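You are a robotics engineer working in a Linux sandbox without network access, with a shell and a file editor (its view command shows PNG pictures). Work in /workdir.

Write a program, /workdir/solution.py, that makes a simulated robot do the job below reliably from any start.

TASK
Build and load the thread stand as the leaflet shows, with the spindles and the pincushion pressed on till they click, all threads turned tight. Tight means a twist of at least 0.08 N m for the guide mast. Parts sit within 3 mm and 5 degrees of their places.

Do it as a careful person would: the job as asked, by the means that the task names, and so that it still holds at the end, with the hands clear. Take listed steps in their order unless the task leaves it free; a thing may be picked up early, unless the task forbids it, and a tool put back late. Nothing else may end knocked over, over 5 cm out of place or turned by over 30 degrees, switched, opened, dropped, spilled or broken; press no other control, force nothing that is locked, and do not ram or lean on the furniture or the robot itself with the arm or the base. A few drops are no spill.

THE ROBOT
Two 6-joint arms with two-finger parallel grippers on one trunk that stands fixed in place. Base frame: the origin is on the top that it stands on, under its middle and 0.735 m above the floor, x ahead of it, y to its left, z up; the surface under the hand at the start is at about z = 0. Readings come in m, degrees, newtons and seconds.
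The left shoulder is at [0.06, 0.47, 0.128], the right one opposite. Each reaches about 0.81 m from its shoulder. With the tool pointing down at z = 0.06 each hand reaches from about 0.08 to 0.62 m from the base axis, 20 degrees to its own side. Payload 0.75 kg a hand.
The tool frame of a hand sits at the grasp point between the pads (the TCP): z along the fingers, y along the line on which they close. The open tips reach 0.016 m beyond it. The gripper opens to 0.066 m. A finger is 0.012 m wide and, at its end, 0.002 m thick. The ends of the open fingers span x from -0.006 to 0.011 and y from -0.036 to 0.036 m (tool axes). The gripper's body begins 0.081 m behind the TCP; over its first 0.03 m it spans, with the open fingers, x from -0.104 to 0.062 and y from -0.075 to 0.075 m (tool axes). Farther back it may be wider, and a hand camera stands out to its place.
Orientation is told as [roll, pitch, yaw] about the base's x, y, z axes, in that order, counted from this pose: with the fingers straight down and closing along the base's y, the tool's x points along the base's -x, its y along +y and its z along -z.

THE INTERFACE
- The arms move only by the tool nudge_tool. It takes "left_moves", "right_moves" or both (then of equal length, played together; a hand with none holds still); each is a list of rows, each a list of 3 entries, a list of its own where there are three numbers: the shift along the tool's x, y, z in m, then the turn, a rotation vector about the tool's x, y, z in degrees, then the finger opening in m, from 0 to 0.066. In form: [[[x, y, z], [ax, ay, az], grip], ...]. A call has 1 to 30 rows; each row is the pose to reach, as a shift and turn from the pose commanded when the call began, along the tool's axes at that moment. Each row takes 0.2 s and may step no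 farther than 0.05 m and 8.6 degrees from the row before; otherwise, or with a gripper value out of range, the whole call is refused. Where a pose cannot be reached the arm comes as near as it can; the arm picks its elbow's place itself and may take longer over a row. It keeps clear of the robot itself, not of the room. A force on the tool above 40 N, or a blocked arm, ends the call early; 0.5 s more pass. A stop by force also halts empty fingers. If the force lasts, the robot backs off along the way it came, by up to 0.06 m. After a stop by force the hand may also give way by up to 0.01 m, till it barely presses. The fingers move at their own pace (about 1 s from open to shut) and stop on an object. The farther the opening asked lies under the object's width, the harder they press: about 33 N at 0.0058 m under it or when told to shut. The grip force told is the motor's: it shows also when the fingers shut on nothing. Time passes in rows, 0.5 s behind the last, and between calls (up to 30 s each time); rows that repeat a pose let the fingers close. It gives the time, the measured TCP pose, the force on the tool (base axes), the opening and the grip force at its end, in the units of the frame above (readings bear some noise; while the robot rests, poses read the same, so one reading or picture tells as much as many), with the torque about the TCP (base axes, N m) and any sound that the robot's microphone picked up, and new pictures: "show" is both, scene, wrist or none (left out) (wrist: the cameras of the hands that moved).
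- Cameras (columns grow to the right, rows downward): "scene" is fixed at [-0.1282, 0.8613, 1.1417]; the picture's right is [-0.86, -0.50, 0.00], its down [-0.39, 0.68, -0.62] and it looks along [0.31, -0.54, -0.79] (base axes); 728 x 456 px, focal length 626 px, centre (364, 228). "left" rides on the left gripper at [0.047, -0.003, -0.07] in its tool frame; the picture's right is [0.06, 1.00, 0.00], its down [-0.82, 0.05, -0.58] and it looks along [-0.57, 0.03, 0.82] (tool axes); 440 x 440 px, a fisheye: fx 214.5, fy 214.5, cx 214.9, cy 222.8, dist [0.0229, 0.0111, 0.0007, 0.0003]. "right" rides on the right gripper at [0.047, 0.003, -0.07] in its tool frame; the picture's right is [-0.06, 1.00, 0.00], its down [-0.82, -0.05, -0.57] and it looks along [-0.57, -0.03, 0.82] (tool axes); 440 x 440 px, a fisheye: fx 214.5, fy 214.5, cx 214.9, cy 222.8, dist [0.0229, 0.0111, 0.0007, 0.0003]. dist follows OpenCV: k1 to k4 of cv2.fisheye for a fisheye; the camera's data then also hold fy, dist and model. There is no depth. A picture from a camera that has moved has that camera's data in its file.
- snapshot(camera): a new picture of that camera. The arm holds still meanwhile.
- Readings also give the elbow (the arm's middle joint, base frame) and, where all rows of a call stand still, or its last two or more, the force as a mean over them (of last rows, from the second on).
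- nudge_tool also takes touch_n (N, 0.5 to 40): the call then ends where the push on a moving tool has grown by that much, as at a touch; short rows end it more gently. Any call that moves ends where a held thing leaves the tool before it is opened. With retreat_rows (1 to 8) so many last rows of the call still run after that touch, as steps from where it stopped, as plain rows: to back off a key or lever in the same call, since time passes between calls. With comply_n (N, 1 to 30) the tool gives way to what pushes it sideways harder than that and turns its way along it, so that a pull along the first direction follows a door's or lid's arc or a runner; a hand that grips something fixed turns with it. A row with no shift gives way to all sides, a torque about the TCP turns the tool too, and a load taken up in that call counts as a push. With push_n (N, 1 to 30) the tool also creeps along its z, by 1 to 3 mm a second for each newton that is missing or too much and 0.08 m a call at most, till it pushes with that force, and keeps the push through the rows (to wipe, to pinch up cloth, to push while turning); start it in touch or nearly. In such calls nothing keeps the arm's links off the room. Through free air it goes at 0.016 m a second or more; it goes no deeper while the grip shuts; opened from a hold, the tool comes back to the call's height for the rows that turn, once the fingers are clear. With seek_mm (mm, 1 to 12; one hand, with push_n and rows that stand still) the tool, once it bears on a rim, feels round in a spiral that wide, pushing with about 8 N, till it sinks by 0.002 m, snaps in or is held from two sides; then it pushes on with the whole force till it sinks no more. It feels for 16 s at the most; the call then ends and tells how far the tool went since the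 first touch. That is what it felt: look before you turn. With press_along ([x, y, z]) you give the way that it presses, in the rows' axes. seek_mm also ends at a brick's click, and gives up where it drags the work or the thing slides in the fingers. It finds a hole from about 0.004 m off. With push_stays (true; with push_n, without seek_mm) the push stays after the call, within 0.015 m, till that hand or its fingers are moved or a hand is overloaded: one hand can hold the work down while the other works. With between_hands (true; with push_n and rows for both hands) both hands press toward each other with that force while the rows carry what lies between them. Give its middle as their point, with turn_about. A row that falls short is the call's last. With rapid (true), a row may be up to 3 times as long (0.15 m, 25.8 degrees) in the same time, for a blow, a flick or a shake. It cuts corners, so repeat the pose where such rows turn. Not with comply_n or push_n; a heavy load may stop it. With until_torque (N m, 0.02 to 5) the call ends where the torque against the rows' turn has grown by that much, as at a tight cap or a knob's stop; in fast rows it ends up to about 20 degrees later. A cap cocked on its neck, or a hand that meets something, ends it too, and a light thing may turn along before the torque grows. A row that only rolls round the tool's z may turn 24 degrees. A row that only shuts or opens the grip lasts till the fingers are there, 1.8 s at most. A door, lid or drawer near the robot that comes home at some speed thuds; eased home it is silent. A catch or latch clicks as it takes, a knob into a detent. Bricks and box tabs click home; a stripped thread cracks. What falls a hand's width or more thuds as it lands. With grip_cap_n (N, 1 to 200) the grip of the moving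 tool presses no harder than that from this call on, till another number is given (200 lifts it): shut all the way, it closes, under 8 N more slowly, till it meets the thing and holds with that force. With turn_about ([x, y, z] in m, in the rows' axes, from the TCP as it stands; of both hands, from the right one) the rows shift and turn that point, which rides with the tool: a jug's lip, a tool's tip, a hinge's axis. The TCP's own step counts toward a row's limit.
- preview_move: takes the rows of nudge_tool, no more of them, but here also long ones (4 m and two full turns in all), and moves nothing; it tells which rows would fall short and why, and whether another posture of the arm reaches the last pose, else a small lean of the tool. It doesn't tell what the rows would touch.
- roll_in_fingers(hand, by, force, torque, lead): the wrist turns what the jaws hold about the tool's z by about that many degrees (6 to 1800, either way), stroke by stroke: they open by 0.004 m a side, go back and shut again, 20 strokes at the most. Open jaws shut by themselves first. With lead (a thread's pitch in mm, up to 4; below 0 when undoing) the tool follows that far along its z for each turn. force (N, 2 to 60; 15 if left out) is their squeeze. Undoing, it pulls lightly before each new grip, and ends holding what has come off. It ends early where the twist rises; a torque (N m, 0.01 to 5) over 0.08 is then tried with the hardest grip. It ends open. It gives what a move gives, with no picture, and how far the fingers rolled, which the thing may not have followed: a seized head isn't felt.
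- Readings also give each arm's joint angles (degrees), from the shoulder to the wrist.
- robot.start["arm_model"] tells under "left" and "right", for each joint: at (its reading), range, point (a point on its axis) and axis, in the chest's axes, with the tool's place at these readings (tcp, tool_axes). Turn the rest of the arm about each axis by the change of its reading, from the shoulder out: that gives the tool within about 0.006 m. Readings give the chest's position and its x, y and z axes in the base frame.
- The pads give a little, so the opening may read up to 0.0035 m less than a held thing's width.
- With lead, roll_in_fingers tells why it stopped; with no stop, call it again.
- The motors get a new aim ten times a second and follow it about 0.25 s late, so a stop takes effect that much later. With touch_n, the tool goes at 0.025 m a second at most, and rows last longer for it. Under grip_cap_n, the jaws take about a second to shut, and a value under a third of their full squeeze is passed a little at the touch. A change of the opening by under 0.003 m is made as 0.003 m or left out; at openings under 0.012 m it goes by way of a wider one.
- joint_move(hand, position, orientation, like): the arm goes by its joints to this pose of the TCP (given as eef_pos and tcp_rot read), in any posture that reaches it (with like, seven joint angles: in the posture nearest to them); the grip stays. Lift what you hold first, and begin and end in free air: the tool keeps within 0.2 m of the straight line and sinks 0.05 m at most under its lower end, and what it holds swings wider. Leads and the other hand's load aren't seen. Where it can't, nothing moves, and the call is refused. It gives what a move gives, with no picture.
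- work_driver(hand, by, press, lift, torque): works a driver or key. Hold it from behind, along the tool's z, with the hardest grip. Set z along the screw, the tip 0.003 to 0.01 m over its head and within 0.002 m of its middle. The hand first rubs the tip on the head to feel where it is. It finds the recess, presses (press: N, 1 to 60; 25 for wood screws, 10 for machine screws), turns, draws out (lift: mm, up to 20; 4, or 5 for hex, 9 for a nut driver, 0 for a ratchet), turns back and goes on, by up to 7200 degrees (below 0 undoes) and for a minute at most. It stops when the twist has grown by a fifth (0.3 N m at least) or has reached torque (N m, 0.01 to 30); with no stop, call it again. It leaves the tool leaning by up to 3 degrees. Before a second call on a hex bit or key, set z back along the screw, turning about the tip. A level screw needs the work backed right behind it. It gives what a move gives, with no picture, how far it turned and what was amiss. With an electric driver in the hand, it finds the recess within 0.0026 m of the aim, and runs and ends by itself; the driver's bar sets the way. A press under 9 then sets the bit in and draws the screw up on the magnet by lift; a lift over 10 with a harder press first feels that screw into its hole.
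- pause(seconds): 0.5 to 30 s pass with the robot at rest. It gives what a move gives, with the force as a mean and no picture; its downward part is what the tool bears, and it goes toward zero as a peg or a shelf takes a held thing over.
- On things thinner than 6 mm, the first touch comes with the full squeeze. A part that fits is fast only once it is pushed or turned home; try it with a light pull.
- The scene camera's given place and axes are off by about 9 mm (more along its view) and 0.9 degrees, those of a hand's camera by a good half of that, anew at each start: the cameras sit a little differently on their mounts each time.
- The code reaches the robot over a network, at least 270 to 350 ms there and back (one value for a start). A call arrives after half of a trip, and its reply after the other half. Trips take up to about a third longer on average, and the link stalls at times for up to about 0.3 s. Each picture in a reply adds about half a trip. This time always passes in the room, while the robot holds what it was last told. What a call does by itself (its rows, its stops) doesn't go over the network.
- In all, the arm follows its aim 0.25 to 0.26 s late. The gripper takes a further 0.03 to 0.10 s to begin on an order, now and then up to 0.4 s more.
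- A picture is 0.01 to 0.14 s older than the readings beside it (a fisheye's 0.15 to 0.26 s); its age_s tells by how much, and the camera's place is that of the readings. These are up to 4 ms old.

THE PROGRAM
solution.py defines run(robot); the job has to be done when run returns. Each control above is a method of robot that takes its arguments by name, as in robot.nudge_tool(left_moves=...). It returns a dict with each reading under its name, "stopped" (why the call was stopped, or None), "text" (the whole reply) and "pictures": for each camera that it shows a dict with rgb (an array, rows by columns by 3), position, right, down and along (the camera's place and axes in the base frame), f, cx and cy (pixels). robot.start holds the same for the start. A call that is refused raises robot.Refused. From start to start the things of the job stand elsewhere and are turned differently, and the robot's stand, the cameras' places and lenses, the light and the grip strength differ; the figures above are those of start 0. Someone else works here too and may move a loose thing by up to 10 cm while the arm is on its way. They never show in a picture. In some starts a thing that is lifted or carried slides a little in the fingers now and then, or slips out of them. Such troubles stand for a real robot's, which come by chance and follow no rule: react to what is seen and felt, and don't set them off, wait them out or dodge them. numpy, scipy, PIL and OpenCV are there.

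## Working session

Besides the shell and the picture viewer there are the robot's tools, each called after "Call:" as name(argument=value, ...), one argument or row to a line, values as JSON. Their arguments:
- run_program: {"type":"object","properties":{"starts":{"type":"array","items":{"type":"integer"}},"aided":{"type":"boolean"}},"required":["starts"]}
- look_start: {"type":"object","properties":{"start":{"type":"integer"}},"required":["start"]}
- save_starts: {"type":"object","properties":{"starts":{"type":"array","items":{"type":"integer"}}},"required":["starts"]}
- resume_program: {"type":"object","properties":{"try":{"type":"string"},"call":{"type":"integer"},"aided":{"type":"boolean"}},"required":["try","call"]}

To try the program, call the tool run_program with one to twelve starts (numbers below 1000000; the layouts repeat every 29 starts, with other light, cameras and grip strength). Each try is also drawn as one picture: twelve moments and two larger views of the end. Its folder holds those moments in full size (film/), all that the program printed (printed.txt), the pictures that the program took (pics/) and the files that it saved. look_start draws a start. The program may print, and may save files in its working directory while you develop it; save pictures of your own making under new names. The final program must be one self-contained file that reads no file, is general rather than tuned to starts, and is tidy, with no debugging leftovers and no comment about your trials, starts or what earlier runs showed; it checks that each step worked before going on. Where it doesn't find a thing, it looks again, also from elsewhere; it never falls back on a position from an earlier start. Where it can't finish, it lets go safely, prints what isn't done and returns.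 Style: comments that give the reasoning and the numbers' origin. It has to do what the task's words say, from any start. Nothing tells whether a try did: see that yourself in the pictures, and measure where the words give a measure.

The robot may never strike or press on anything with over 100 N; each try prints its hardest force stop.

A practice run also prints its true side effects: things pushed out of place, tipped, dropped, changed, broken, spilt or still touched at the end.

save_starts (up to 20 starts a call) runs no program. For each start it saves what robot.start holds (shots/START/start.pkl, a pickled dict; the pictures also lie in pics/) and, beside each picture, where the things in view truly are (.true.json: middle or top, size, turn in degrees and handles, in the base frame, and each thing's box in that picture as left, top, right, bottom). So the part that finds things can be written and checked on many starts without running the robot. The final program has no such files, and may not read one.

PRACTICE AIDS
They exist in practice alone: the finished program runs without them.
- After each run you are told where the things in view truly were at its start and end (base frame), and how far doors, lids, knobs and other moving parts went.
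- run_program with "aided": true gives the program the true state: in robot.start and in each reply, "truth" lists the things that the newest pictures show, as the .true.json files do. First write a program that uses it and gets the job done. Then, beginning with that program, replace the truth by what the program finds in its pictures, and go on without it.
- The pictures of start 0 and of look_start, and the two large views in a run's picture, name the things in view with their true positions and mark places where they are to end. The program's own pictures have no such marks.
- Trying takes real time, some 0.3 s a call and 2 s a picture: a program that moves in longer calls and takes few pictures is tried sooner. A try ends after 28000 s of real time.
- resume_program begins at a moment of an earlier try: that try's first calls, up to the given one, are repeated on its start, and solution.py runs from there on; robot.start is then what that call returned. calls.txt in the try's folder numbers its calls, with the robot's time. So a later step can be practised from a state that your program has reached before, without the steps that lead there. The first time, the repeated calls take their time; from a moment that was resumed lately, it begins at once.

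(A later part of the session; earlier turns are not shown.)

```bash
cd /workdir && cat src/p9_job.py
```

```text
# ----------------------------------------------------------------------------
# The job, in the leaflet's order.
# ----------------------------------------------------------------------------
# place: where the part's foot ends on the plate; entry: how far over that it first meets what
# it goes on; dip: how much deeper it is then pushed, to feel if it slides on; catch: how far
# off it may be for that, from the bores' clearance and the chamfers.
Step = namedtuple("Step", "kind place entry dip catch")
SPINDLE_DEPTH, SPINDLE_HEIGHT, MAST_SHOULDER = 0.010, 0.080, 0.136
STEPS = ([Step(MAST, stud, 0.009, 0.0055, 0.0009) for stud in STUDS]
         + [Step(CUSHION, PEG, 0.009, 0.005, 0.0009)]
         + [Step(SPINDLE, hole - SPINDLE_DEPTH * UP, SPINDLE_DEPTH, 0.006, 0.0009) for hole in HOLES]
         + [Step(HOLDER, hole, SPINDLE_HEIGHT, 0.009, 0.0012) for hole in HOLES]
         + [Step(cone, hole + 0.003 * UP, SPINDLE_HEIGHT - 0.003, 0.012, 0.004) for cone, hole in zip(CONES, HOLES)]
         + [Step(bobbin, pin, 0.016, 0.007, 0.0009) for bobbin, pin in zip(BOBBINS, PINS)]
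         + [Step(BAR, np.mean(STUDS, 0) + MAST_SHOULDER * UP, 0.013, 0.012, 0.0012)])
ATTEMPTS, PECKS = 8, 10
TIGHT = 0.1  # N m; the task asks for 0.08, and the reading is good to a few hundredths
THREAD_PITCH = 0.001  # the studs are M6
STROKE = 150 * DEG  # to either side of the last joint's middle


class Builder(Handler):
    def __init__(self, robot):
        super().__init__(robot)
        self.done = {}  # the number of each finished step, and its part

    def goal(self, step):
        return Goal(self.scene.plate.pose @ pose(step.place), step.entry + 0.035, FINE_SPAN)

    # The base.

    def sight_plate(self, arm):
        """A view that shows the base where it is taken to be; raise if it has gone."""
        view = self.see(arm)
        if not view.shows_plate:
            self.calibration.doubt("plate", 0.008, 0.05)
            if not self.learn(view):
                self.plate_lost = True
                raise Trouble("the base is no longer where it was")
        return view

    plate_lost = False

    def seek_plate(self):
        views = []
        for offset in ((0, 0.08), (0, -0.08), (0.1, 0), (0, 0.2), (0, -0.2), (-0.1, 0)):
            view = self.see_point(self.scene.plate.middle + [*offset, 0], views)
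            views += [view] * (view is not None)
            if len(views) >= 3:
                with contextlib.suppress(Trouble):
                    self.find_plate(views)
                    self.plate_lost = False
                    return
        raise Trouble("the base isn't found")

    def arrange_plate(self):
        """Slide the base, with the way cleared first, till the left hand reaches both studs."""
        for _ in range(12):
            if awkwardness(self.scene, self.scene.plate.pose) < 1:
                return
            slide = best_slide(self.scene)
            self.note("slide to", slide.path[-1][:2, 3] / MM, yaw_of(slide.path[-1]) / DEG, [t.kind.name for t in slide.blockers], awkwardness(self.scene, slide.path[-1]))
            for thing in slide.blockers:
                self.set_aside(thing, "left", [Thing(PLATE, where) for where in slide.path])
            self.slide(slide)
        raise Trouble("the base doesn't stay where it is slid to")

    def slide(self, slide):
        plate = self.scene.plate
        for hand, (width, hold) in slide.grips.items():
            arm = self.use(hand) if hand == "left" else self.arms[hand]
            arm.grip = width + PICK_GAP
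            self.travel(arm, shifted(plate.pose @ hold, 0.06 * UP))
            for height, step in ((0.018, 0.009), (0.0, 0.004)):
                self.sight_plate(arm)
                self.move(arm, shifted(plate.pose @ hold, height * UP), step)
            self.note("handle", hand, arm.miss(plate.pose @ hold) / MM)
        for hand, (width, _) in slide.grips.items():
            self.arms[hand].set_grip(0)
        held = all(self.arms[hand].width > 0.4 * width for hand, (width, _) in slide.grips.items())
        if held:
            start, end = plate.pose, slide.path[-1]
            count = 2 + int(norm(end[:3, 3] - start[:3, 3]) / 0.006 + abs(wrap(yaw_of(end) - yaw_of(start))) / (2.5 * DEG))
            holds = {hand: inverse(start) @ arm.tool for hand, arm in self.arms.items()}
            self.follow({hand: [where @ hold for where in plate_path(start, end, count)[1:] + [end]] for hand, hold in holds.items()})
            # The two hands tell where the base has got to.
            before, after = (np.array([apply(where, PAD) for where in tools])[:, :2]
                             for tools in (holds.values(), [arm.tool for arm in self.arms.values()]))
            yaw = np.angle(complex(*(after[0] - after[1])) / complex(*(before[0] - before[1])))
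            self.calibration.doubt("plate", 0.005, 0.05, (*(after.mean(0) - about_z(yaw)[:2, :2] @ before.mean(0)), yaw))
            self.scene.update()
        for hand, (width, _) in slide.grips.items():
            self.let_go(self.arms[hand], width + PICK_GAP, 0.06)
        for arm in self.arms.values():
            self.sight_plate(arm)
        self.note("slid", plate.pose[:2, 3] / MM, yaw_of(plate.pose) / DEG, held)

    # Mounting a part.

    def fetch(self, step):
        """Take a part for this step in a hold in which it can be mounted; one that no hand can
        take so is first set down upright, or handed on by way of the table."""
        for hops in range(5):
            things, goal = self.scene.loose(step.kind), self.goal(step)
            if not things:
                raise Trouble(f"no {step.kind.name} is found")
            move = min((best_move(self.scene, thing, [goal]) for thing in things), key=lambda move: move.cost)
            ideal, hand = min((cost + place_station(self.scene, hand, things[0], hold, goal)[0], hand)
                              for hand in SIDE for cost, hold in holds_of(step.kind, range(-40, 41, 10)))
            self.note("fetch", step.kind.name, move.hand, "%.1f/%.1f" % (move.cost, ideal))
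            if move.cost < ideal + 3 + 3 * hops:
                return self.pick(move)
            if not np.isfinite(ideal):
                break
            self.set_aside(min(things, key=lambda thing: thing.tilt), hand)
        raise Trouble(f"no hand can bring the {step.kind.name} to its place")

    def thread_on(self, arm, step, tool):
        """Lower the load onto its stud, hole or pin. The pictures place it within a millimetre or
        so; each peck that meets a rim rules out the errors for which it would have gone in."""
        kind, rng = step.kind, np.random.default_rng(0)
        errors = rng.standard_normal((1500, 3)) * [0.0007, 0.0007, 0 if kind.round else 0.25 * DEG]
        errors[::5] *= 2.8
        errors[0], weights = 0, np.ones(len(errors))

        def chance(aim):
            ends = [aim - errors + [0, 1, 0] * (x * (aim - errors)[:, 2:]) for x in ((0,) if kind.round else (-0.11, 0.11))]
            return np.prod([np.exp(-(np.hypot(*end[:, :2].T) / step.catch) ** 4) for end in ends], 0)

        def aimed(aim, height):
            where = self.goal(step).where @ flat_pose(*aim, height)
            return turned_like(kind, where, inverse(arm.load.in_hand), tool)

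        def offset():
            where = inverse(self.goal(step).where) @ arm.tool @ arm.load.in_hand
            return np.r_[where[:2, 3], wrap(2 * yaw_of(where)) / 2 * (not kind.round)], where[2, 3]

        aim = errors[0]
        for peck in range(PECKS):
            self.move(arm, aimed(aim, step.entry + 0.02), 0.005)
            self.sight_load(arm, self.sight_plate(arm))
            for height in (0.011, 0.003):
                self.move(arm, aimed(aim, step.entry + height), 0.004)
            before = offset()[0]
            self.check(arm, arm.follow(between(arm.tool, aimed(aim, step.entry - step.dip), 0.002)))
            reached, height = offset()
            self.note("peck", kind.name, "aim", aim * [1e3, 1e3, 57], "before", before * [1e3, 1e3, 57], "at", reached * [1e3, 1e3, 57], "sunk %.1f" % ((step.entry - height) / MM))
            if height < step.entry - step.dip * (0.5 if kind.round else 0.7):
                return aimed(reached, 0.0)
            self.check(arm, arm.follow(between(aimed(aim, step.entry - step.dip), aimed(aim, step.entry + 0.008), 0.005), touching=True))
            weights *= 1 - 0.85 * chance(before)
            aim = max(errors[:300], key=lambda aim: chance(aim) @ weights)
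        raise Trouble(f"the {kind.name} doesn't go on")

    def screw(self, arm):
        """Turn a mast that the hand holds on the wrist's axis, stroke by stroke. Once it bears,
        it is turned on till the pads slip on it, which they do at about 0.2 N m."""
        arm.roll(arm.roll_to(-STROKE))  # backward at first, for the threads to find each other
        turned = 0.0
        for _ in range(12):
            angle = arm.roll_to(STROKE)
            bears = "torque" in (arm.roll(angle, THREAD_PITCH * angle / (2 * np.pi), until_torque=TIGHT)["stopped"] or "")
            turned += angle - arm.roll_to(STROKE)
            self.note("stroke", "%.0f" % (turned / DEG), bears, arm.width)
            arm.set_grip(MAST.width + RELEASE_GAP)
            arm.roll(arm.roll_to(-STROKE))
            arm.set_grip(0)
            if arm.width < 0.6 * MAST.width:
                break
            if bears:
                twists = [-arm.roll(25 * DEG, step=8 * DEG)[arm.hand + "_wrist_torque"][2] for _ in range(4)]
                self.note("twists", twists)
                if sorted(np.abs(twists))[-2] > TIGHT:
                    arm.set_grip(MAST.width + RELEASE_GAP)
                    return
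        arm.set_grip(MAST.width + RELEASE_GAP)
        raise Trouble("the mast doesn't get tight")

    def clicked(self):
        return any("snap" in sound or "click" in sound for sound in self.sounds)

    def press(self, arm, forces):
        """Push straight down ever harder till it clicks, or till the hand sinks with no click."""
        top = arm.tool[2, 3]
        for force in forces:
            if self.clicked() or arm.tool[2, 3] < top - 0.008:
                break
            reply = arm.hold_still(5, push_n=force, press_along=list(-arm.tool[2, :3]))
            self.note("press", force, "%.1f" % ((top - arm.tool[2, 3]) / MM), self.sounds, reply["stopped"])

    def press_on_top(self, arm, thing):
        """Press with the shut fingertips, as a part that needs more than their friction slides in them."""
        top = pose(apply(thing.pose, 2 * thing.kind.middle))
        tools = [tool for lean in (0, 15, -15) for tool in spun(thing.kind, top) @ holding(0, lean * DEG, np.array([0.003, 0, 0.016]))]
        cost, index = best_station(self.scene, arm.hand, tools, 0.0, 0.04, self.scene.without(thing), limit=FINE_SPAN)
        if np.isfinite(cost):
            self.travel(arm, shifted(tools[index], 0.04 * UP))
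            arm.set_grip(0)
            for height in (0.015, 0.007, -0.002):
                self.move(arm, shifted(tools[index], height * UP), 0.004)
            self.press(arm, (10, 16, 22, 28, 34))
            arm.relax()
            self.move(arm, shifted(arm.tool, 0.04 * UP), 0.008)

    def seated(self, thing, views):
        """Whether the views show a part in its seat."""
        near = views_of(thing.middle, views, self.scene.without(thing))
        where, merit = fit_pose(thing.kind, near, thing.pose, 0.0007, 0.002, 0.7 * DEG, 0 if thing.kind.round else 0.3 * DEG)
        self.note("seated", thing.kind.name, (where[:3, 3] - thing.pose[:3, 3]) / MM, "%.2f" % merit)
        if DEBUG and near: DEBUG("picture", near[0], where, thing.kind)
        return merit > 0.4 and norm(where[:3, 3] - thing.pose[:3, 3]) < 0.003

    def mount(self, step):
        arm = next((arm for arm in self.arms.values() if arm.load), None) or self.fetch(step)
        thing, kind = arm.load, step.kind
        self.sounds.clear()
        tool = self.thread_on(arm, step, self.carry(arm, self.goal(step)))
        if kind is not MAST:
            self.move(arm, shifted(tool, -0.002 * UP), 0.005)
        self.note("down", kind.name, arm.miss(tool) / MM, arm.force, self.sounds)
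        if kind in (CUSHION, SPINDLE):
            self.press(arm, (6, 10, 15, 20, 26))
        thing.carrier, thing.seat = self.scene.plate, pose(step.place)
        if kind is MAST:
            arm.relax()
            arm.load = None
            self.scene.things.append(thing)
            self.screw(arm)
            self.calibration.doubt("plate", 0.002, 0.01)
            self.move(arm, shifted(arm.tool, 0.055 * UP), 0.008)
        else:
            self.let_go(arm, kind.width + RELEASE_GAP, 0.06)
            self.calibration.doubt("plate", 0.001, 0.005)
        self.scene.update()
        views = [self.sight_plate(arm)]
        if kind in (CUSHION, SPINDLE) and not self.clicked():
            self.press_on_top(arm, thing)
        self.seated(thing, views)
        return thing

    def recover(self):
        for arm in self.arms.values():
            if arm.load is None and arm.tool[2, 3] < 0.1:
                self.let_go(arm, max(arm.width, 0.02), 0.05)
        if self.plate_lost:
            self.seek_plate()
        near = min((arm.tool[:3, 3] for arm in self.arms.values()), key=lambda point: point[2])
        self.search(near=near)

    def build(self):
        for number, step in enumerate(STEPS):
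            for attempt in range(ATTEMPTS):
                if number in self.done:
                    break
                try:
                    if attempt:
                        self.recover()
                    if step.kind is MAST:
                        self.arrange_plate()
                    self.done[number] = self.mount(step)
                    if DEBUG: DEBUG("step", self, number)
                except Trouble as trouble:
                    print(f"{step.kind.name}: {trouble}")
                    self.note("TROUBLE", trouble)
                    if DEBUG: DEBUG("trouble", self, number)
            if number not in self.done:
                raise Trouble(f"the {step.kind.name} isn't mounted")
        for arm in self.arms.values():
            self.rest(arm)
```

```bash
cd /workdir && cat tr.sh; cat runs/025_start3/printed.txt; ls runs/025_start3 | grep cp_; grep -n "TROUBLE\|STOP" runs/025_start3/trace.txt | cut -c1-260 | head -40
```

```text
#!/bin/bash
# tr.sh run from to [all]: notes between two call numbers
awk -v a=$2 -v b=$3 -v all=$4 '/^[0-9]/{n=$1} n>=a && n<=b { if ($0 ~ /^  # learn/ && all!="all" && all!="learn") next; if ($0 ~ /^  #/) {sub(/^  # /,""); print n": "$0} else if (all=="all" || all=="calls" && $2!="snapshot" || $0 ~ /STOP/) print }' /workdir/runs/$1/trace.txt | sed 's/nudge_tool //; s/_moves.:/:/g; s/  */ /g; s/\[ /[/g' | cut -c1-${W:-190}
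mast: the guide bar is held so that it can't be put in its place
cone holder: the left hand was stopped: stopped in row 7 (left hand): the force on the tool passed its limit at 52 N (the readings are from after the stop); the commanded pose is now the measured one
beige bobbin: the base is no longer where it was
beige bobbin: the base is no longer where it was
beige bobbin: the base is no longer where it was
beige bobbin: the base is no longer where it was
beige bobbin: the base is no longer where it was
beige bobbin: the base is no longer where it was
beige bobbin: the base is no longer where it was
beige bobbin: the base is no longer where it was
GAVE UP the beige bobbin isn't mounted
calls 686 cpu 79 t 1604.1
cp_found_41.pkl
cp_step0_136.pkl
cp_step10_508.pkl
cp_step11_529.pkl
cp_step12_569.pkl
cp_step1_209.pkl
cp_step2_255.pkl
cp_step3_278.pkl
cp_step4_335.pkl
cp_step5_356.pkl
cp_step6_408.pkl
cp_step7_430.pkl
cp_step8_450.pkl
cp_step9_489.pkl
cp_trouble0_49.pkl
cp_trouble13_601.pkl
cp_trouble13_614.pkl
cp_trouble13_626.pkl
cp_trouble13_638.pkl
cp_trouble13_650.pkl
cp_trouble13_662.pkl
cp_trouble13_674.pkl
cp_trouble13_686.pkl
cp_trouble6_373.pkl
101:  # TROUBLE the guide bar is held so that it can't be put in its place
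222:126 nudge_tool {'left_moves': 14, 'until_torque': 0.1} t279.4 [331.7 283.1 148.9] [2.6, 3.2, 82.6] F[-0.6, 0.4, 0.0] T[-0.07, 0.04, -0.03] w12.6 f32 STOP:stopped in row 3 (left hand): the torque grew by the amount asked; the commanded pose is now the measu
331:199 nudge_tool {'left_moves': 14, 'until_torque': 0.1} t418.5 [330.2  67.7 147.3] [2.8, -3.1, -133.1] F[-2.2, 3.0, 0.5] T[0.18, -0.08, -0.16] w13.0 f32 STOP:stopped in row 13 (left hand): the torque grew by the amount asked; the commanded pose is now the m
627:373 nudge_tool {'left_moves': 18} t769.5 [282.9 234.6 121.7] [-0.8, -7.9, -96.0] F[-1.1, 1.8, 4.6] T[0.01, -0.16, 0.0] w19.8 f32 STOP:stopped in row 7 (left hand): the force on the tool passed its limit at 52 N (the readings are from after the stop); the c
628:  # TROUBLE the left hand was stopped: stopped in row 7 (left hand): the force on the tool passed its limit at 52 N (the readings are from after the stop); the commanded pose is now the measured one
1044:  # TROUBLE the base is no longer where it was
1067:  # TROUBLE the base is no longer where it was
1089:  # TROUBLE the base is no longer where it was
1111:  # TROUBLE the base is no longer where it was
1133:  # TROUBLE the base is no longer where it was
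1155:  # TROUBLE the base is no longer where it was
1177:  # TROUBLE the base is no longer where it was
1199:  # TROUBLE the base is no longer where it was
```

```bash
cd /workdir && W=170 ./tr.sh 025_start3 40 450
```

```text
41: found rack [471.37 332.11 21. ] tilt 0 merit 0.90
41: found guide bar [251.07 126.81 13.5 ] tilt 0 merit 0.96
41: found blue cone [456.07 -466.85 36.5 ] tilt 0 merit 0.62
41: found pink cone [500.37 -312.25 45.5 ] tilt 0 merit 0.91
41: found pincushion [302.21 -286.12 23. ] tilt 0 merit 0.76
41: found beige cone [511.15 88.45 45.5 ] tilt 0 merit 0.83
41: found blue bobbin [330.88 -175.93 14.5 ] tilt 0 merit 0.92
41: found pink bobbin [363.25 -364.36 14.5 ] tilt 0 merit 0.93
41: found beige bobbin [361.88 -290.6 14.5 ] tilt 0 merit 0.91
41: found cone holder [404.55 417.33 24. ] tilt 0 merit 0.85
41: found cone holder [342.75 258.72 24. ] tilt 0 merit 0.81
41: found cone holder [530.98 437.34 24. ] tilt 0 merit 0.50
41: checkpoint found_41 41
41: slide to [288. 176.] -90.0 ['guide bar', 'cone holder'] 7.950431193588512e-06
41: aside guide bar left [251.07 126.81 13.5 ] [140. 120. 0.] 1.5
43: sight guide bar [-0.39 0.58 0. ] tilt 0 merit 0.90
45: sight guide bar [-0.01 -0.38 0. ] tilt 0 merit 0.91
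46: pick guide bar left [0.13 -0.2 1.01] [0.13 -0.2 1.01] lean 0
49: in hand guide bar [0.19 0.02 -0.28 -0.01 0.04 0.14] [0.99 0.87] [111] foot [2.96 0.03 15.71]
49: TROUBLE the guide bar is held so that it can't be put in its place
49: checkpoint trouble0_49 49
49: slide to [288. 176.] -90.00000000000001 ['cone holder'] 7.95043119358225e-06
49: aside cone holder left [342.75 258.72 24. ] [320. 380. 9.] 0.4
51: sight cone holder [-0.2 -0.09 0. ] tilt 0 merit 0.68
53: sight cone holder [0.25 0.22 0. ] tilt 0 merit 0.80
54: pick cone holder left [-0.37 0.1 -0.32] [-0.37 0.1 -0.32] lean 0
57: in hand cone holder [-0.4 0.03 0.21 0.1 2.53 0. ] [0.61 0.59] [69] foot [3.67 0. 29.3 ]
59: in hand cone holder [-0.01 0.01 -0.12 -0.02 -0.1 -0. ] [0.65 0.56] [70] foot [3.62 0.02 29.18]
61: in hand cone holder [-0.09 0.01 0.03 -0.01 -0.25 -0. ] [0.62 0.59] [70] foot [3.45 0.03 29.22]
62: put down cone holder [-1.12 1.42 -0.14]
66: sight cone holder [-0.63 0.01 0. ] tilt 0 merit 0.69
71: handle left [0.53 -0.5 -0.63]
76: handle right [0.11 -0.19 -0.14]
87: slid [291.38 174.72] -89.89725470776882 True
87: fetch mast left 0.0/0.0
90: sight rack [-0.44 0.93 0. ] tilt 0 merit 0.89
92: sight rack [0.58 -0.05 0. ] tilt 0 merit 0.85
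94: pick mast left [-0.86 0.16 -1.65] [-0.12 -0.15 0.14] lean 0
97: in hand mast [0.52 -0. 0.97 0.42 -0.61 0. ] [0.83 0.73] [95] foot [-1.16 -0.83 123.09]
100: in hand mast [-0.08 -0.02 0.16 0.01 -0.07 -0. ] [0.8 0.73] [93] foot [-1.37 -0.86 123.24]
103: peck mast aim [0. 0. 0.] before [-0.08 0.48 -0. ] at [-0.78 -1.37 -0. ] sunk 4.8
103: down mast [-0.1 -0.16 -4.21] [0.1 0.9 7.7] []
106: stroke 297 False 0.0079
110: stroke 597 False 0.0126
114: stroke 896 False 0.0126
118: stroke 1196 False 0.0126
122: stroke 1495 False 0.0126
126 {'left: 14, 'until_torque': 0.1} t279.4 [331.7 283.1 148.9] [2.6, 3.2, 82.6] F[-0.6, 0.4, 0.0] T[-0.07, 0.04, -0.03] w12.6 f32 STOP:stopped in row 3 (left hand): the 
126: stroke 1531 True 0.0126
133: twists [-0.1, -0.18, -0.17, -0.21]
136: seated mast [-0.13 -0.27 1.75] 0.65
136: checkpoint step0_136 136
136: fetch mast left 0.7/0.5
138: sight rack [-1.15 -1.57 0. ] tilt 0 merit 0.90
140: sight rack [0.03 0.17 0. ] tilt 0 merit 0.90
141: pick mast left [-0.31 0.44 2.19] [-0.31 0.44 2.19] lean 0
144: in hand mast [0.39 0.02 0.12 -0.19 -0.57 -0. ] [0.83 0.73] [97] foot [-0.45 0.39 120.5 ]
147: in hand mast [0. -0.03 -0. 0.05 -0.08 0. ] [0.67 0.63] [96] foot [-0.59 0.26 120.49]
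150: peck mast aim [0. 0. 0.] before [-1.02 -1.66 0. ] at [1.44 1.49 0. ] sunk -0.9
153: in hand mast [-0.3 -0.03 -0.43 0. 0.49 -0. ] [0.67 0.61] [99] foot [0.06 0.22 120.09]
156: peck mast aim [0. 0. 0.] before [0.3 0.27 -0. ] at [1.01 1.08 -0. ] sunk -1.2
159: in hand mast [-0.05 -0.03 -0.26 -0.01 0.34 0. ] [0.57 0.52] [98] foot [0.66 0.21 119.85]
162: peck mast aim [-0.52 -0.17 0. ] before [-0.84 0.1 -0. ] at [1.41 2.44 0. ] sunk -1.3
165: in hand mast [0.07 -0.01 -0.29 0.03 0.52 -0. ] [0.63 0.56] [98] foot [1.71 0.13 119.58]
168: peck mast aim [0.16 -0.58 0. ] before [-1.73 -0.85 -0. ] at [3.07 3.64 -0. ] sunk -1.4
171: in hand mast [-0.13 -0.01 -0.25 0.01 0.51 0. ] [0.65 0.61] [98] foot [2.56 0.11 119.34]
174: peck mast aim [0.16 -0.58 0. ] before [0.09 0.02 -0. ] at [3.08 4. 0. ] sunk -1.9
177: in hand mast [1.21 0.01 -0.2 0.1 2.96 -0. ] [0.56 0.61] [96] foot [9.39 -0.06 119.01]
180: peck mast aim [0.26 -0.8 -0. ] before [0.69 0.79 0. ] at [-0.29 -0.81 0. ] sunk 3.4
180: down mast [0.26 0.03 -5.56] [1.6 -3.4 11.5] []
183: stroke 297 False 0.0126
187: stroke 597 False 0.0126
191: stroke 896 False 0.0126
195: stroke 1195 False 0.0126
199 {'left: 14, 'until_torque': 0.1} t418.5 [330.2 67.7 147.3] [2.8, -3.1, -133.1] F[-2.2, 3.0, 0.5] T[0.18, -0.08, -0.16] w13.0 f32 STOP:stopped in row 13 (left hand): t
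199: stroke 1423 True 0.013
206: twists [-0.19, -0.08, -0.04, -0.17]
209: seated mast [-0.46 -0.17 1.51] 0.67
209: checkpoint step1_209 209
209: fetch pincushion right 0.6/0.0
212: sight pincushion [0.63 0.46 0. ] tilt 0 merit 0.80
214: sight pincushion [0.46 -0.11 0. ] tilt 0 merit 0.77
215: pick pincushion right [-0.13 0.85 -0.93] [-0.13 0.85 -0.93] lean 20
218: in hand pincushion [-0.18 -0.15 2.99 0.21 2.17 -0. ] [0.71 0.65] [80] foot [9.87 -0.21 29.96]
221: in hand pincushion [-0.07 -0.02 -0.49 0.11 1.2 -0. ] [0.74 0.66] [78] foot [10.2 -0.27 29.31]
224: peck pincushion aim [0. 0. 0.] before [0.97 0.44 0. ] at [0.8 0.74 -0. ] sunk 2.4
227: in hand pincushion [0.03 0. -0.34 0.07 0.42 -0. ] [0.72 0.64] [80] foot [10.36 -0.29 28.92]
230: peck pincushion aim [-0.36 -0.01 -0. ] before [0.07 0.58 0. ] at [-1.31 1.76 -0. ] sunk 2.3
233: in hand pincushion [0.11 0.01 -0.25 0.03 0.3 -0. ] [0.69 0.66] [78] foot [10.57 -0.29 28.63]
236: peck pincushion aim [-0.42 -0.4 -0. ] before [1.2 -1.01 -0. ] at [-1.22 0.48 -0. ] sunk 1.5
239: in hand pincushion [0. 0.01 -0.08 0.01 0.4 -0. ] [0.7 0.63] [78] foot [10.69 -0.28 28.49]
242: peck pincushion aim [-0.42 -0.4 -0. ] before [-0.31 -1.24 -0. ] at [-1.16 -0.08 0. ] sunk 1.4
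245: in hand pincushion [0.03 0.01 -0.08 0.02 0.29 -0. ] [0.78 0.67] [78] foot [10.81 -0.28 28.38]
248: peck pincushion aim [-0.52 -0.17 0. ] before [-0.52 0.91 0. ] at [-0.3 1.54 -0. ] sunk 4.2
249: down pincushion [-0.2 -0.44 0.32] [-1.5 -6.9 6.6] []
250: press 6 0.1 [] None
251: press 10 1.0 ['snap'] None
255: seated pincushion [-0.22 -0.1 -0.78] 0.74
255: checkpoint step2_255 255
255: fetch spindle left 0.0/0.0
258: sight rack [-1.28 1.28 0. ] tilt 0 merit 0.88
260: sight rack [0.22 0.43 0. ] tilt 0 merit 0.86
261: pick spindle left [-1.24 0.98 1.04] [-1.24 0.98 1.04] lean 0
264: in hand spindle [-1.47 -0. 1.05 0.06 -0.6 -0. ] [0.87 0.78] [71] foot [2.69 -0.07 78.11]
268: in hand spindle [0.18 0.02 -0.22 -0.03 0.11 -0. ] [0.87 0.74] [68] foot [3. -0.02 77.89]
271: peck spindle aim [0. 0. 0.] before [0.12 0.3 -0. ] at [0.4 -0.75 0. ] sunk 6.9
272: down spindle [0.14 -0.22 -1.15] [-2.3 2.2 8.4] []
273: press 6 -0.0 [] None
274: press 10 1.2 ['snap'] None
278: seated spindle [0.19 -0.74 0.31] 0.63
278: checkpoint step3_278 278
278: fetch spindle left 0.0/0.0
280: sight rack [-0.23 -0.72 0. ] tilt 0 merit 0.90
282: sight rack [0.57 1.33 0. ] tilt 0 merit 0.84
284: pick spindle left [0.71 -0.54 -1.63] [1.23 -0.58 1.79] lean 0
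287: in hand spindle [0.01 0.11 0.98 0.5 -0.39 0. ] [0.88 0.77] [65] foot [0.8 -0.47 77.86]
290: in hand spindle [-1.25 -0.1 1.15 0.42 -1.34 0. ] [0.74 0.77] [65] foot [-2.02 -1.06 78.93]
293: peck spindle aim [0. 0. 0.] before [1.33 -0.67 -0. ] at [3.36 1.86 -0. ] sunk 1.3
296: in hand spindle [-0.13 0. -0.18 0.04 -0.44 0. ] [0.69 0.6 ] [63] foot [-2.67 -1.11 78.71]
299: peck spindle aim [-0.16 0.15 0. ] before [-0.74 0.71 -0. ] at [1.99 0.72 -0. ] sunk 1.3
302: in hand spindle [0.04 -0.03 -0.18 0.03 -0.22 0. ] [0.64 0.62] [59] foot [-2.89 -1.17 78.51]
305: peck spindle aim [-0.07 -0.24 -0. ] before [1.02 0.46 -0. ] at [2.54 2.77 -0. ] sunk 1.9
308: in hand spindle [-0.14 -0.02 -0.03 -0.01 -0.2 0. ] [0.6 0.6] [53] foot [-3.28 -1.18 78.45]
311: peck spindle aim [-0.15 -0.37 -0. ] before [-0.11 -0.1 -0. ] at [0.83 0.64 -0. ] sunk 2.0
314: in hand spindle [-5.68 -0.38 3.04 0.11 0.08 0. ] [0.53 0.59] [60] foot [-8.86 -1.7 81.5 ]
317: peck spindle aim [-0.43 -0.7 0. ] before [-0.96 -1.16 -0. ] at [-0.94 -1.17 -0. ] sunk 5.7
318: down spindle [-2.96 2.66 -3.39] [2.3 -0.9 13.5] []
319: press 6 0.0 [] None
320: press 10 0.1 [] None
321: press 15 1.1 [] None
322: press 20 2.3 [] None
323: press 26 7.3 [] None
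333: press 10 20.0 [] None
335: seated spindle [1.38 1.13 1.41] 0.55
335: checkpoint step4_335 335
335: fetch spindle left 0.3/0.1
337: sight rack [-0.68 -0.9 0. ] tilt 0 merit 0.90
339: sight rack [0.09 -0.06 0. ] tilt 0 merit 0.89
340: pick spindle left [-0.53 1.19 0. ] [-0.53 1.19 0. ] lean 0
343: in hand spindle [-0.69 0.21 1.58 0.05 -0.25 0. ] [0.94 0.79] [65] foot [2.96 0.14 80.31]
347: in hand spindle [-0.13 -0.08 0.15 0.04 -0. 0. ] [0.91 0.83] [65] foot [2.82 0.02 80.46]
350: peck spindle aim [0. 0. 0.] before [0.09 -0.38 0. ] at [0.17 -0.2 0. ] sunk 4.8
351: down spindle [-0.68 1.06 -0.35] [1.8 -3.8 10.9] []
352: press 6 1.0 ['snap'] None
356: seated spindle [-0.75 -0.04 -1.38] 0.74
356: checkpoint step5_356 356
356: fetch cone holder left 0.3/0.3
359: sight cone holder [1.31 0.31 0. ] tilt 0 merit 0.70
361: sight cone holder [-0.05 0.15 0. ] tilt 0 merit 0.79
362: pick cone holder left [0.19 0.68 0.35] [0.19 0.68 0.35] lean 0
365: in hand cone holder [0.08 0.1 0.35 0.09 2.37 -0. ] [0.68 0.59] [70] foot [3.43 0.07 28.3 ]
369: in hand cone holder [0.01 -0.03 0.15 0.07 0.51 -0. ] [0.72 0.6 ] [68] foot [3.59 0.02 28.45]
372: peck cone holder aim [0. 0. 0.] before [0.81 0.69 0. ] at [3.87 -0.82 -0. ] sunk 5.3
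373 {'left: 18} t769.5 [282.9 234.6 121.7] [-0.8, -7.9, -96.0] F[-1.1, 1.8, 4.6] T[0.01, -0.16, 0.0] w19.8 f32 STOP:stopped in row 7 (left hand): the force on the tool pa
373: TROUBLE the left hand was stopped: stopped in row 7 (left hand): the force on the tool passed its limit at 52 N (the readings are from after the stop); the commanded
373: checkpoint trouble6_373 373
379: found guide bar [205.08 140.28 9.06] tilt 37 merit 0.89
382: in hand cone holder [3.49 0. -5.13 -0.11 0.63 0. ] [0.09 0.36] [65] foot [7.27 0.05 23.31]
385: peck cone holder aim [0. 0. 0.] before [-0.12 0.72 -0. ] at [0.15 0.69 -0. ] sunk 4.2
388: in hand cone holder [0.68 -0.12 -9.12 0.17 25.42 -0. ] [0.04 0.55] [63] foot [11.73 -0.15 17.37]
391: peck cone holder aim [-0.03 -0.39 0. ] before [0.18 0.89 -0. ] at [2.17 3.57 -0. ] sunk -1.3
394: in hand cone holder [1.72 -0.76 -1.8 0.8 7.59 -0. ] [0.25 0.39] [73] foot [14.22 -1. 14.36]
397: peck cone holder aim [-0.08 -0.56 0. ] before [-0.5 -0.49 -0. ] at [2.03 3.07 -0. ] sunk -1.1
400: in hand cone holder [1.83 -0.82 -1.79 1.81 9.28 -0. ] [0.27 0.37] [77] foot [14.48 -1.15 14.07]
403: peck cone holder aim [0.75 -0.65 0. ] before [-0.1 -1.13 -0. ] at [1.44 0.68 -0. ] sunk 10.4
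404: down cone holder [1.85 -0.05 -1.97] [-11.1 5.7 19.4] ['pop', 'snap', 'pop', 'snap', 'pop']
408: seated cone holder [0.03 -0.46 3.01] 0.76
408: checkpoint step6_408 408
408: fetch cone holder left 0.2/0.2
413: sight cone holder [-0.4 -0.14 0. ] tilt 0 merit 0.67
415: sight cone holder [0.84 0.02 0. ] tilt 0 merit 0.69
416: pick cone holder left [1.81 0.35 -0.1 ] [1.81 0.35 -0.1 ] lean 0
419: in hand cone holder [-0.02 0.04 0.51 -0.18 2.07 -0. ] [0.65 0.52] [65] foot [2.2 0.09 29.26]
422: in hand cone holder [-0.01 -0.01 0.06 0. 0.3 -0. ] [0.77 0.66] [66] foot [2.29 0.08 29.32]
425: peck cone holder aim [0. 0. 0.] before [-0.96 0.27 0. ] at [1.02 0.5 0. ] sunk 7.0
426: down cone holder [-2.1 0.9 -8.32] [-5.3 7.8 26.2] []
430: seated cone holder [1.1 -0.48 2.8 ] 0.14
430: checkpoint step7_430 430
430: fetch cone holder left 0.5/0.3
432: sight cone holder [1.21 0.37 0. ] tilt 0 merit 0.66
434: sight cone holder [0.27 0.06 0. ] tilt 0 merit 0.62
435: pick cone holder left [0.95 0.78 0.92] [0.95 0.78 0.92] lean 10
438: in hand cone holder [-0.3 0.15 1.43 0.07 1.93 0. ] [0.71 0.63] [63] foot [-1.13 0.13 28.5 ]
442: in hand cone holder [0.04 -0.06 -0.22 -0.07 0.12 0. ] [0.54 0.51] [65] foot [-1.06 0.09 28.29]
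445: peck cone holder aim [0. 0. 0.] before [1.05 0.48 0. ] at [-0.15 0.05 0. ] sunk 8.3
446: down cone holder [0.76 0.5 0.15] [0.1 -0.5 10.4] ['pop']
450: seated cone holder [-0.07 0.35 4.83] 0.56
450: checkpoint step8_450 450
450: fetch blue cone None inf/0.0
450: aside blue cone right [456.07 -466.85 36.5 ] [140. -40. 0.] 1.5
```

```bash
cd /workdir && W=130 ./tr.sh 025_start3 145 181 calls | grep -v "in hand"; W=150 ./tr.sh 025_start3 450 615 | grep -v "sight\|checkp"
```

```text
145 {'left: 17} t314.7 [331.7 67.3 188.8] [-3.9, 3.4, -28.4] F[8.4, -12.2, 3.4] T[0.17, 0.16, 0.01] w12.6 f32 
146 {'left: 5} t316.6 [335.5 67.4 176.2] [-3.9, 2.8, -27.7] F[7.7, -10.8, 1.7] T[0.19, 0.09, -0.04] w12.6 f32 
148 {'left: 5} t319.1 [331.9 67.6 166.1] [-3.9, 2.9, -27.5] F[7.2, -11.3, 1.7] T[0.17, 0.13, -0.04] w12.6 f32 
149 {'left: 4} t320.8 [331.4 67.9 157.7] [-4.0, 3.2, -27.5] F[-3.8, 6.7, -1.8] T[-0.08, -0.19, 0.05] w12.6 f32 
150 {'left: 5} t322.7 [334.2 66.4 156.2] [-4.3, 2.8, -27.4] F[-0.6, 0.9, 9.2] T[0.33, 0.18, -0.01] w12.6 f31 
150: peck mast aim [0. 0. 0.] before [-1.02 -1.66 0. ] at [1.44 1.49 0. ] sunk -0.9
151 {'left: 3} t324.1 [333.8 66.7 163.7] [-3.8, 3.1, -27.8] F[-6.1, 7.8, -3.5] T[-0.19, -0.05, 0.02] w12.6 f31 
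152 {'left: 4} t325.8 [333.3 67.4 173.7] [-3.8, 3.1, -27.6] F[3.5, -4.7, -2.8] T[0.03, -0.09, -0.01] w12.6 f32 
154 {'left: 4} t328.1 [332.1 65.6 167.4] [-4.0, 2.7, -27.7] F[8.7, -11.3, 1.8] T[0.17, 0.06, 0.0] w12.6 f32 
155 {'left: 5} t330.1 [332.4 66.7 157.6] [-3.8, 2.5, -27.7] F[7.7, -11.8, 1.8] T[0.15, 0.18, 0.04] w12.6 f32 
156 {'left: 5} t332.0 [332.1 67.8 155.9] [-4.3, 1.6, -27.4] F[5.5, -7.5, 6.4] T[0.33, 0.11, -0.07] w12.6 f32 
156: peck mast aim [0. 0. 0.] before [0.3 0.27 -0. ] at [1.01 1.08 -0. ] sunk -1.2
157 {'left: 3} t333.5 [331.5 69.2 165.4] [-4.1, 2.0, -27.4] F[-1.7, 2.6, -5.9] T[-0.16, -0.14, -0.01] w12.6 f32 
158 {'left: 4} t335.3 [332.4 65.5 172.9] [-3.9, 3.1, -27.9] F[-3.6, 4.4, -2.2] T[0.02, -0.01, -0.04] w12.6 f32 
160 {'left: 4} t337.6 [331.5 67.6 166. ] [-3.8, 2.2, -27.7] F[7.5, -10.8, 1.7] T[0.15, 0.17, -0.05] w12.6 f32 
161 {'left: 4} t339.3 [331.9 68.3 157.1] [-3.9, 2.0, -27.5] F[5.6, -8.1, 1.0] T[0.24, 0.08, 0.01] w12.6 f32 
162 {'left: 5} t341.2 [333.7 67.6 155.7] [-4.4, 1.4, -27.0] F[4.4, -4.4, 14.3] T[0.31, 0.18, -0.02] w12.6 f32 
162: peck mast aim [-0.52 -0.17 0. ] before [-0.84 0.1 -0. ] at [1.41 2.44 0. ] sunk -1.3
163 {'left: 3} t342.7 [332.1 69.7 160.9] [-3.9, 2.5, -27.1] F[-5.4, 7.0, -3.3] T[-0.18, -0.16, 0.0] w12.6 f32 
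164 {'left: 5} t344.6 [333.1 66. 175.7] [-4.0, 2.3, -27.6] F[-6.3, 9.7, -4.3] T[-0.17, -0.17, 0.02] w12.6 f32 
166 {'left: 5} t347.1 [330.8 66.2 165.5] [-4.0, 1.6, -27.8] F[7.7, -10.4, 1.1] T[0.11, 0.26, 0.02] w12.6 f32 
167 {'left: 4} t348.8 [331.3 68.6 156.3] [-3.7, 1.8, -27.5] F[4.8, -6.2, 1.0] T[0.24, 0.09, -0.03] w12.6 f32 
168 {'left: 4} t350.5 [334.4 65.9 155.4] [-4.2, 0.7, -27.3] F[4.2, -5.1, 13.9] T[0.34, 0.11, -0.01] w12.6 f32 
168: peck mast aim [0.16 -0.58 0. ] before [-1.73 -0.85 -0. ] at [3.07 3.64 -0. ] sunk -1.4
169 {'left: 3} t352.0 [332.2 65.9 161.8] [-3.7, 1.7, -27.5] F[-6.1, 7.9, -3.1] T[-0.1, -0.13, -0.01] w12.6 f32 
170 {'left: 5} t353.9 [330.7 67.4 173. ] [-4.1, 1.8, -27.5] F[1.5, -2.7, -3.1] T[-0.14, -0.17, 0.04] w12.6 f32 
172 {'left: 4} t356.2 [331.7 67.3 167.7] [-4.0, 1.4, -27.5] F[7.2, -10.4, 1.5] T[0.1, 0.22, 0.02] w12.6 f32 
173 {'left: 5} t358.1 [331.8 67.8 157.6] [-4.0, 1.0, -27.4] F[7.7, -8.7, 1.6] T[0.12, 0.18, -0.01] w12.6 f32 
174 {'left: 5} t359.9 [334.3 66. 155.5] [-4.1, 0.1, -27.2] F[4.1, -4.6, 14.3] T[0.35, 0.11, 0.02] w12.6 f32 
174: peck mast aim [0.16 -0.58 0. ] before [0.09 0.02 -0. ] at [3.08 4. 0. ] sunk -1.9
175 {'left: 3} t361.4 [332.1 67.6 160.6] [-3.5, 1.2, -27.4] F[-6.0, 8.3, -3.7] T[-0.18, -0.15, 0.03] w12.6 f32 
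176 {'left: 5} t363.3 [331.3 66.2 171.4] [-4.0, 1.3, -27.5] F[0.6, -0.6, -5.2] T[-0.13, -0.14, -0.01] w12.6 f32 
178 {'left: 4} t365.7 [331.9 67.4 167. ] [-4.1, -1.5, -27.5] F[6.8, -9.9, 1.0] T[0.14, 0.16, 0.01] w12.6 f32 
179 {'left: 5} t367.6 [332.3 66.8 156.4] [-3.6, -2.2, -27.0] F[3.2, -3.7, 1.7] T[0.13, 0.16, -0.04] w12.6 f32 
180 {'left: 5} t369.4 [331.6 67.5 149.8] [-3.7, -1.8, -26.9] F[1.6, -3.4, 11.5] T[0.35, 0.08, 0.03] w12.6 f32 
180: peck mast aim [0.26 -0.8 -0. ] before [0.69 0.79 0. ] at [-0.29 -0.81 0. ] sunk 3.4
180: down mast [0.26 0.03 -5.56] [1.6 -3.4 11.5] []
181 {'left: 2} t370.7 [331.6 67.5 149.9] [-3.8, -1.8, -26.9] F[0.4, -0.7, -0.6] T[-0.08, -0.13, -0.01] w12.6 f32 
450: seated cone holder [-0.07 0.35 4.83] 0.56
450: fetch blue cone None inf/0.0
450: aside blue cone right [456.07 -466.85 36.5 ] [140. -40. 0.] 1.5
457: pick blue cone right [-0.09 0.3 0.66] [-0.09 0.3 0.66] lean 0
460: in hand blue cone [0.35 0.09 -0.27 -0.01 -0.71 0. ] [0.51 0.44] [174] foot [2.93 0.09 57.56]
462: in hand blue cone [0.22 -0.05 0.2 0.52 -1. 0. ] [0.5 0.51] [175] foot [2.33 -0.38 57.75]
464: in hand blue cone [0.09 0.02 -0.13 0.04 -0.29 0. ] [0.67 0.6 ] [173] foot [2.19 -0.39 57.61]
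465: put down blue cone [0. 0.1 -0.2]
469: fetch blue cone left 0.6/0.0
475: pick blue cone left [0.66 -1.83 -0.92] [0.66 -1.83 -0.92] lean 20
478: in hand blue cone [-0.64 -0.18 0.11 0.02 1.37 0. ] [0.45 0.4 ] [174] foot [17.88 -0.19 54.62]
481: in hand blue cone [0.12 0.02 -0.46 -0.1 -0.32 0. ] [0.54 0.5 ] [174] foot [17.76 -0.1 54.25]
484: peck blue cone aim [0. 0. 0.] before [-0.04 -0.47 0. ] at [-0.24 -0.52 0. ] sunk 11.6
485: down blue cone [-1.55 0.97 -0.6 ] [-0.2 1.6 8.3] []
489: seated blue cone [0.71 -0.51 1.62] 0.67
489: fetch beige cone left 1.0/0.0
494: pick beige cone left [0.28 -0.7 1.94] [0.28 -0.7 1.94] lean 20
497: in hand beige cone [-0.2 0. -0.33 0.05 0.03 -0. ] [0.51 0.45] [174] foot [16.86 -0.03 52.91]
500: in hand beige cone [-0.02 0.03 0.23 0.03 0.2 -0. ] [0.48 0.45] [175] foot [16.99 -0.02 53.1 ]
503: peck beige cone aim [0. 0. 0.] before [-0.46 -0.12 0. ] at [0.97 -0.89 0. ] sunk 10.6
504: down beige cone [-2.04 2.85 -3.86] [0.8 -0.1 9.6] []
508: seated beige cone [-0.86 3.09 0.03] 0.41
508: fetch pink cone right 2.1/0.1
514: pick pink cone right [-0.02 0.69 1.06] [-0.02 0.69 1.06] lean 40
517: in hand pink cone [-0.54 -0.04 0.58 0.41 -0.65 0. ] [0.66 0.58] [163] foot [-29.39 -0.29 46.42]
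521: in hand pink cone [0.13 -0.05 -0.21 -0.03 0.36 -0. ] [0.79 0.69] [163] foot [-29.04 -0.33 46.42]
524: peck pink cone aim [0. 0. 0.] before [0.71 0.02 0. ] at [-0.64 0.2 0. ] sunk 9.6
525: down pink cone [-1.41 -0.88 -3.18] [-1. -2.2 5.5] []
529: seated pink cone [0.3 -0.5 0.86] 0.23
529: fetch blue bobbin left 6.7/0.3
529: aside blue bobbin right [330.88 -175.93 14.5 ] [140. -20. 0.] 0.8
535: pick blue bobbin right [0.02 0.03 -0.07] [0.02 0.03 -0.07] lean 0
538: in hand blue bobbin [-1.71 -0.11 1.06 0.01 -0.43 0. ] [0.79 0.69] [51] foot [1.1 -0.11 19.42]
540: in hand blue bobbin [0.02 -0.03 0.08 0.07 0.17 0. ] [0.77 0.68] [51] foot [1.15 -0.15 19.51]
542: in hand blue bobbin [0.11 0.02 -0.19 0.02 0.13 -0. ] [0.85 0.73] [51] foot [1.28 -0.14 19.32]
543: put down blue bobbin [-1.6 0.14 0.95]
547: fetch blue bobbin left 0.6/0.3
554: pick blue bobbin left [-0.43 -0.17 -0.59] [-0.43 -0.17 -0.59] lean 10
557: in hand blue bobbin [-1.38 0.06 3.05 -0.09 -1.63 0. ] [0.87 0.74] [51] foot [2.65 0.08 22.35]
561: in hand blue bobbin [2.17 -0.1 -4.4 0.02 2.39 0. ] [0.44 0.64] [36] foot [5.3 -0.03 17.95]
564: peck blue bobbin aim [0. 0. 0.] before [-0.72 0.05 0. ] at [-0.04 -0.15 0. ] sunk 7.1
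565: down blue bobbin [-0.39 0.21 -0.34] [-2.6 3.8 16.9] []
569: seated blue bobbin [-0.57 0.1 2.12] 0.70
569: fetch beige bobbin right 6.0/0.3
569: aside beige bobbin right [361.88 -290.6 14.5 ] [140. -20. 0.] 1.0
575: pick beige bobbin right [0.82 -1.95 0.06] [0.82 -1.95 0.06] lean 0
578: in hand beige bobbin [-1.39 -0.04 -0.53 -0. 0.98 -0. ] [0.81 0.73] [51] foot [2.14 -0.04 17.91]
580: in hand beige bobbin [0.01 -0. 0.02 -0.01 0.16 0. ] [0.69 0.59] [51] foot [2.17 -0.04 17.93]
582: in hand beige bobbin [-0.03 -0.01 0. -0.03 -0.03 0. ] [0.81 0.68] [51] foot [2.14 -0.05 17.93]
583: put down beige bobbin [0.11 -0.91 -0.09]
587: fetch beige bobbin left 0.6/0.3
594: pick beige bobbin left [1.45 -0.2 -1.24] [1.45 -0.2 -1.24] lean 10
597: in hand beige bobbin [-1.86 -0.01 2.53 -0.01 -4.63 0. ] [0.73 0.58] [51] foot [3.08 -0.01 21.9 ]
601: TROUBLE the base is no longer where it was
614: TROUBLE the base is no longer where it was
```

```bash
cd /workdir && cat > t50.py <<'E'
import cv2,sys,glob,numpy as np
run=sys.argv[1]; x,y,w,h=map(int,sys.argv[2].split(',')); ims=[]
for n in sys.argv[4:]:
    f=glob.glob(f'runs/{run}/ov_{int(n):04d}_*')[0]; im=cv2.imread(f)[y:y+h,x:x+w].copy(); cv2.putText(im,n,(5,20),0,.6,(0,255,255),2); ims.append(im)
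c=int(sys.argv[3])
while len(ims)%c: ims.append(ims[0]*0)
cv2.imwrite('v/m.png',np.vstack([np.hstack(ims[i:i+c]) for i in range(0,len(ims),c)]))
E
python3 t50.py 025_start3 320,230,220,420 6 264 268 287 290 302 314 144 147 171 177 365 422
```

```text
(no output)
```

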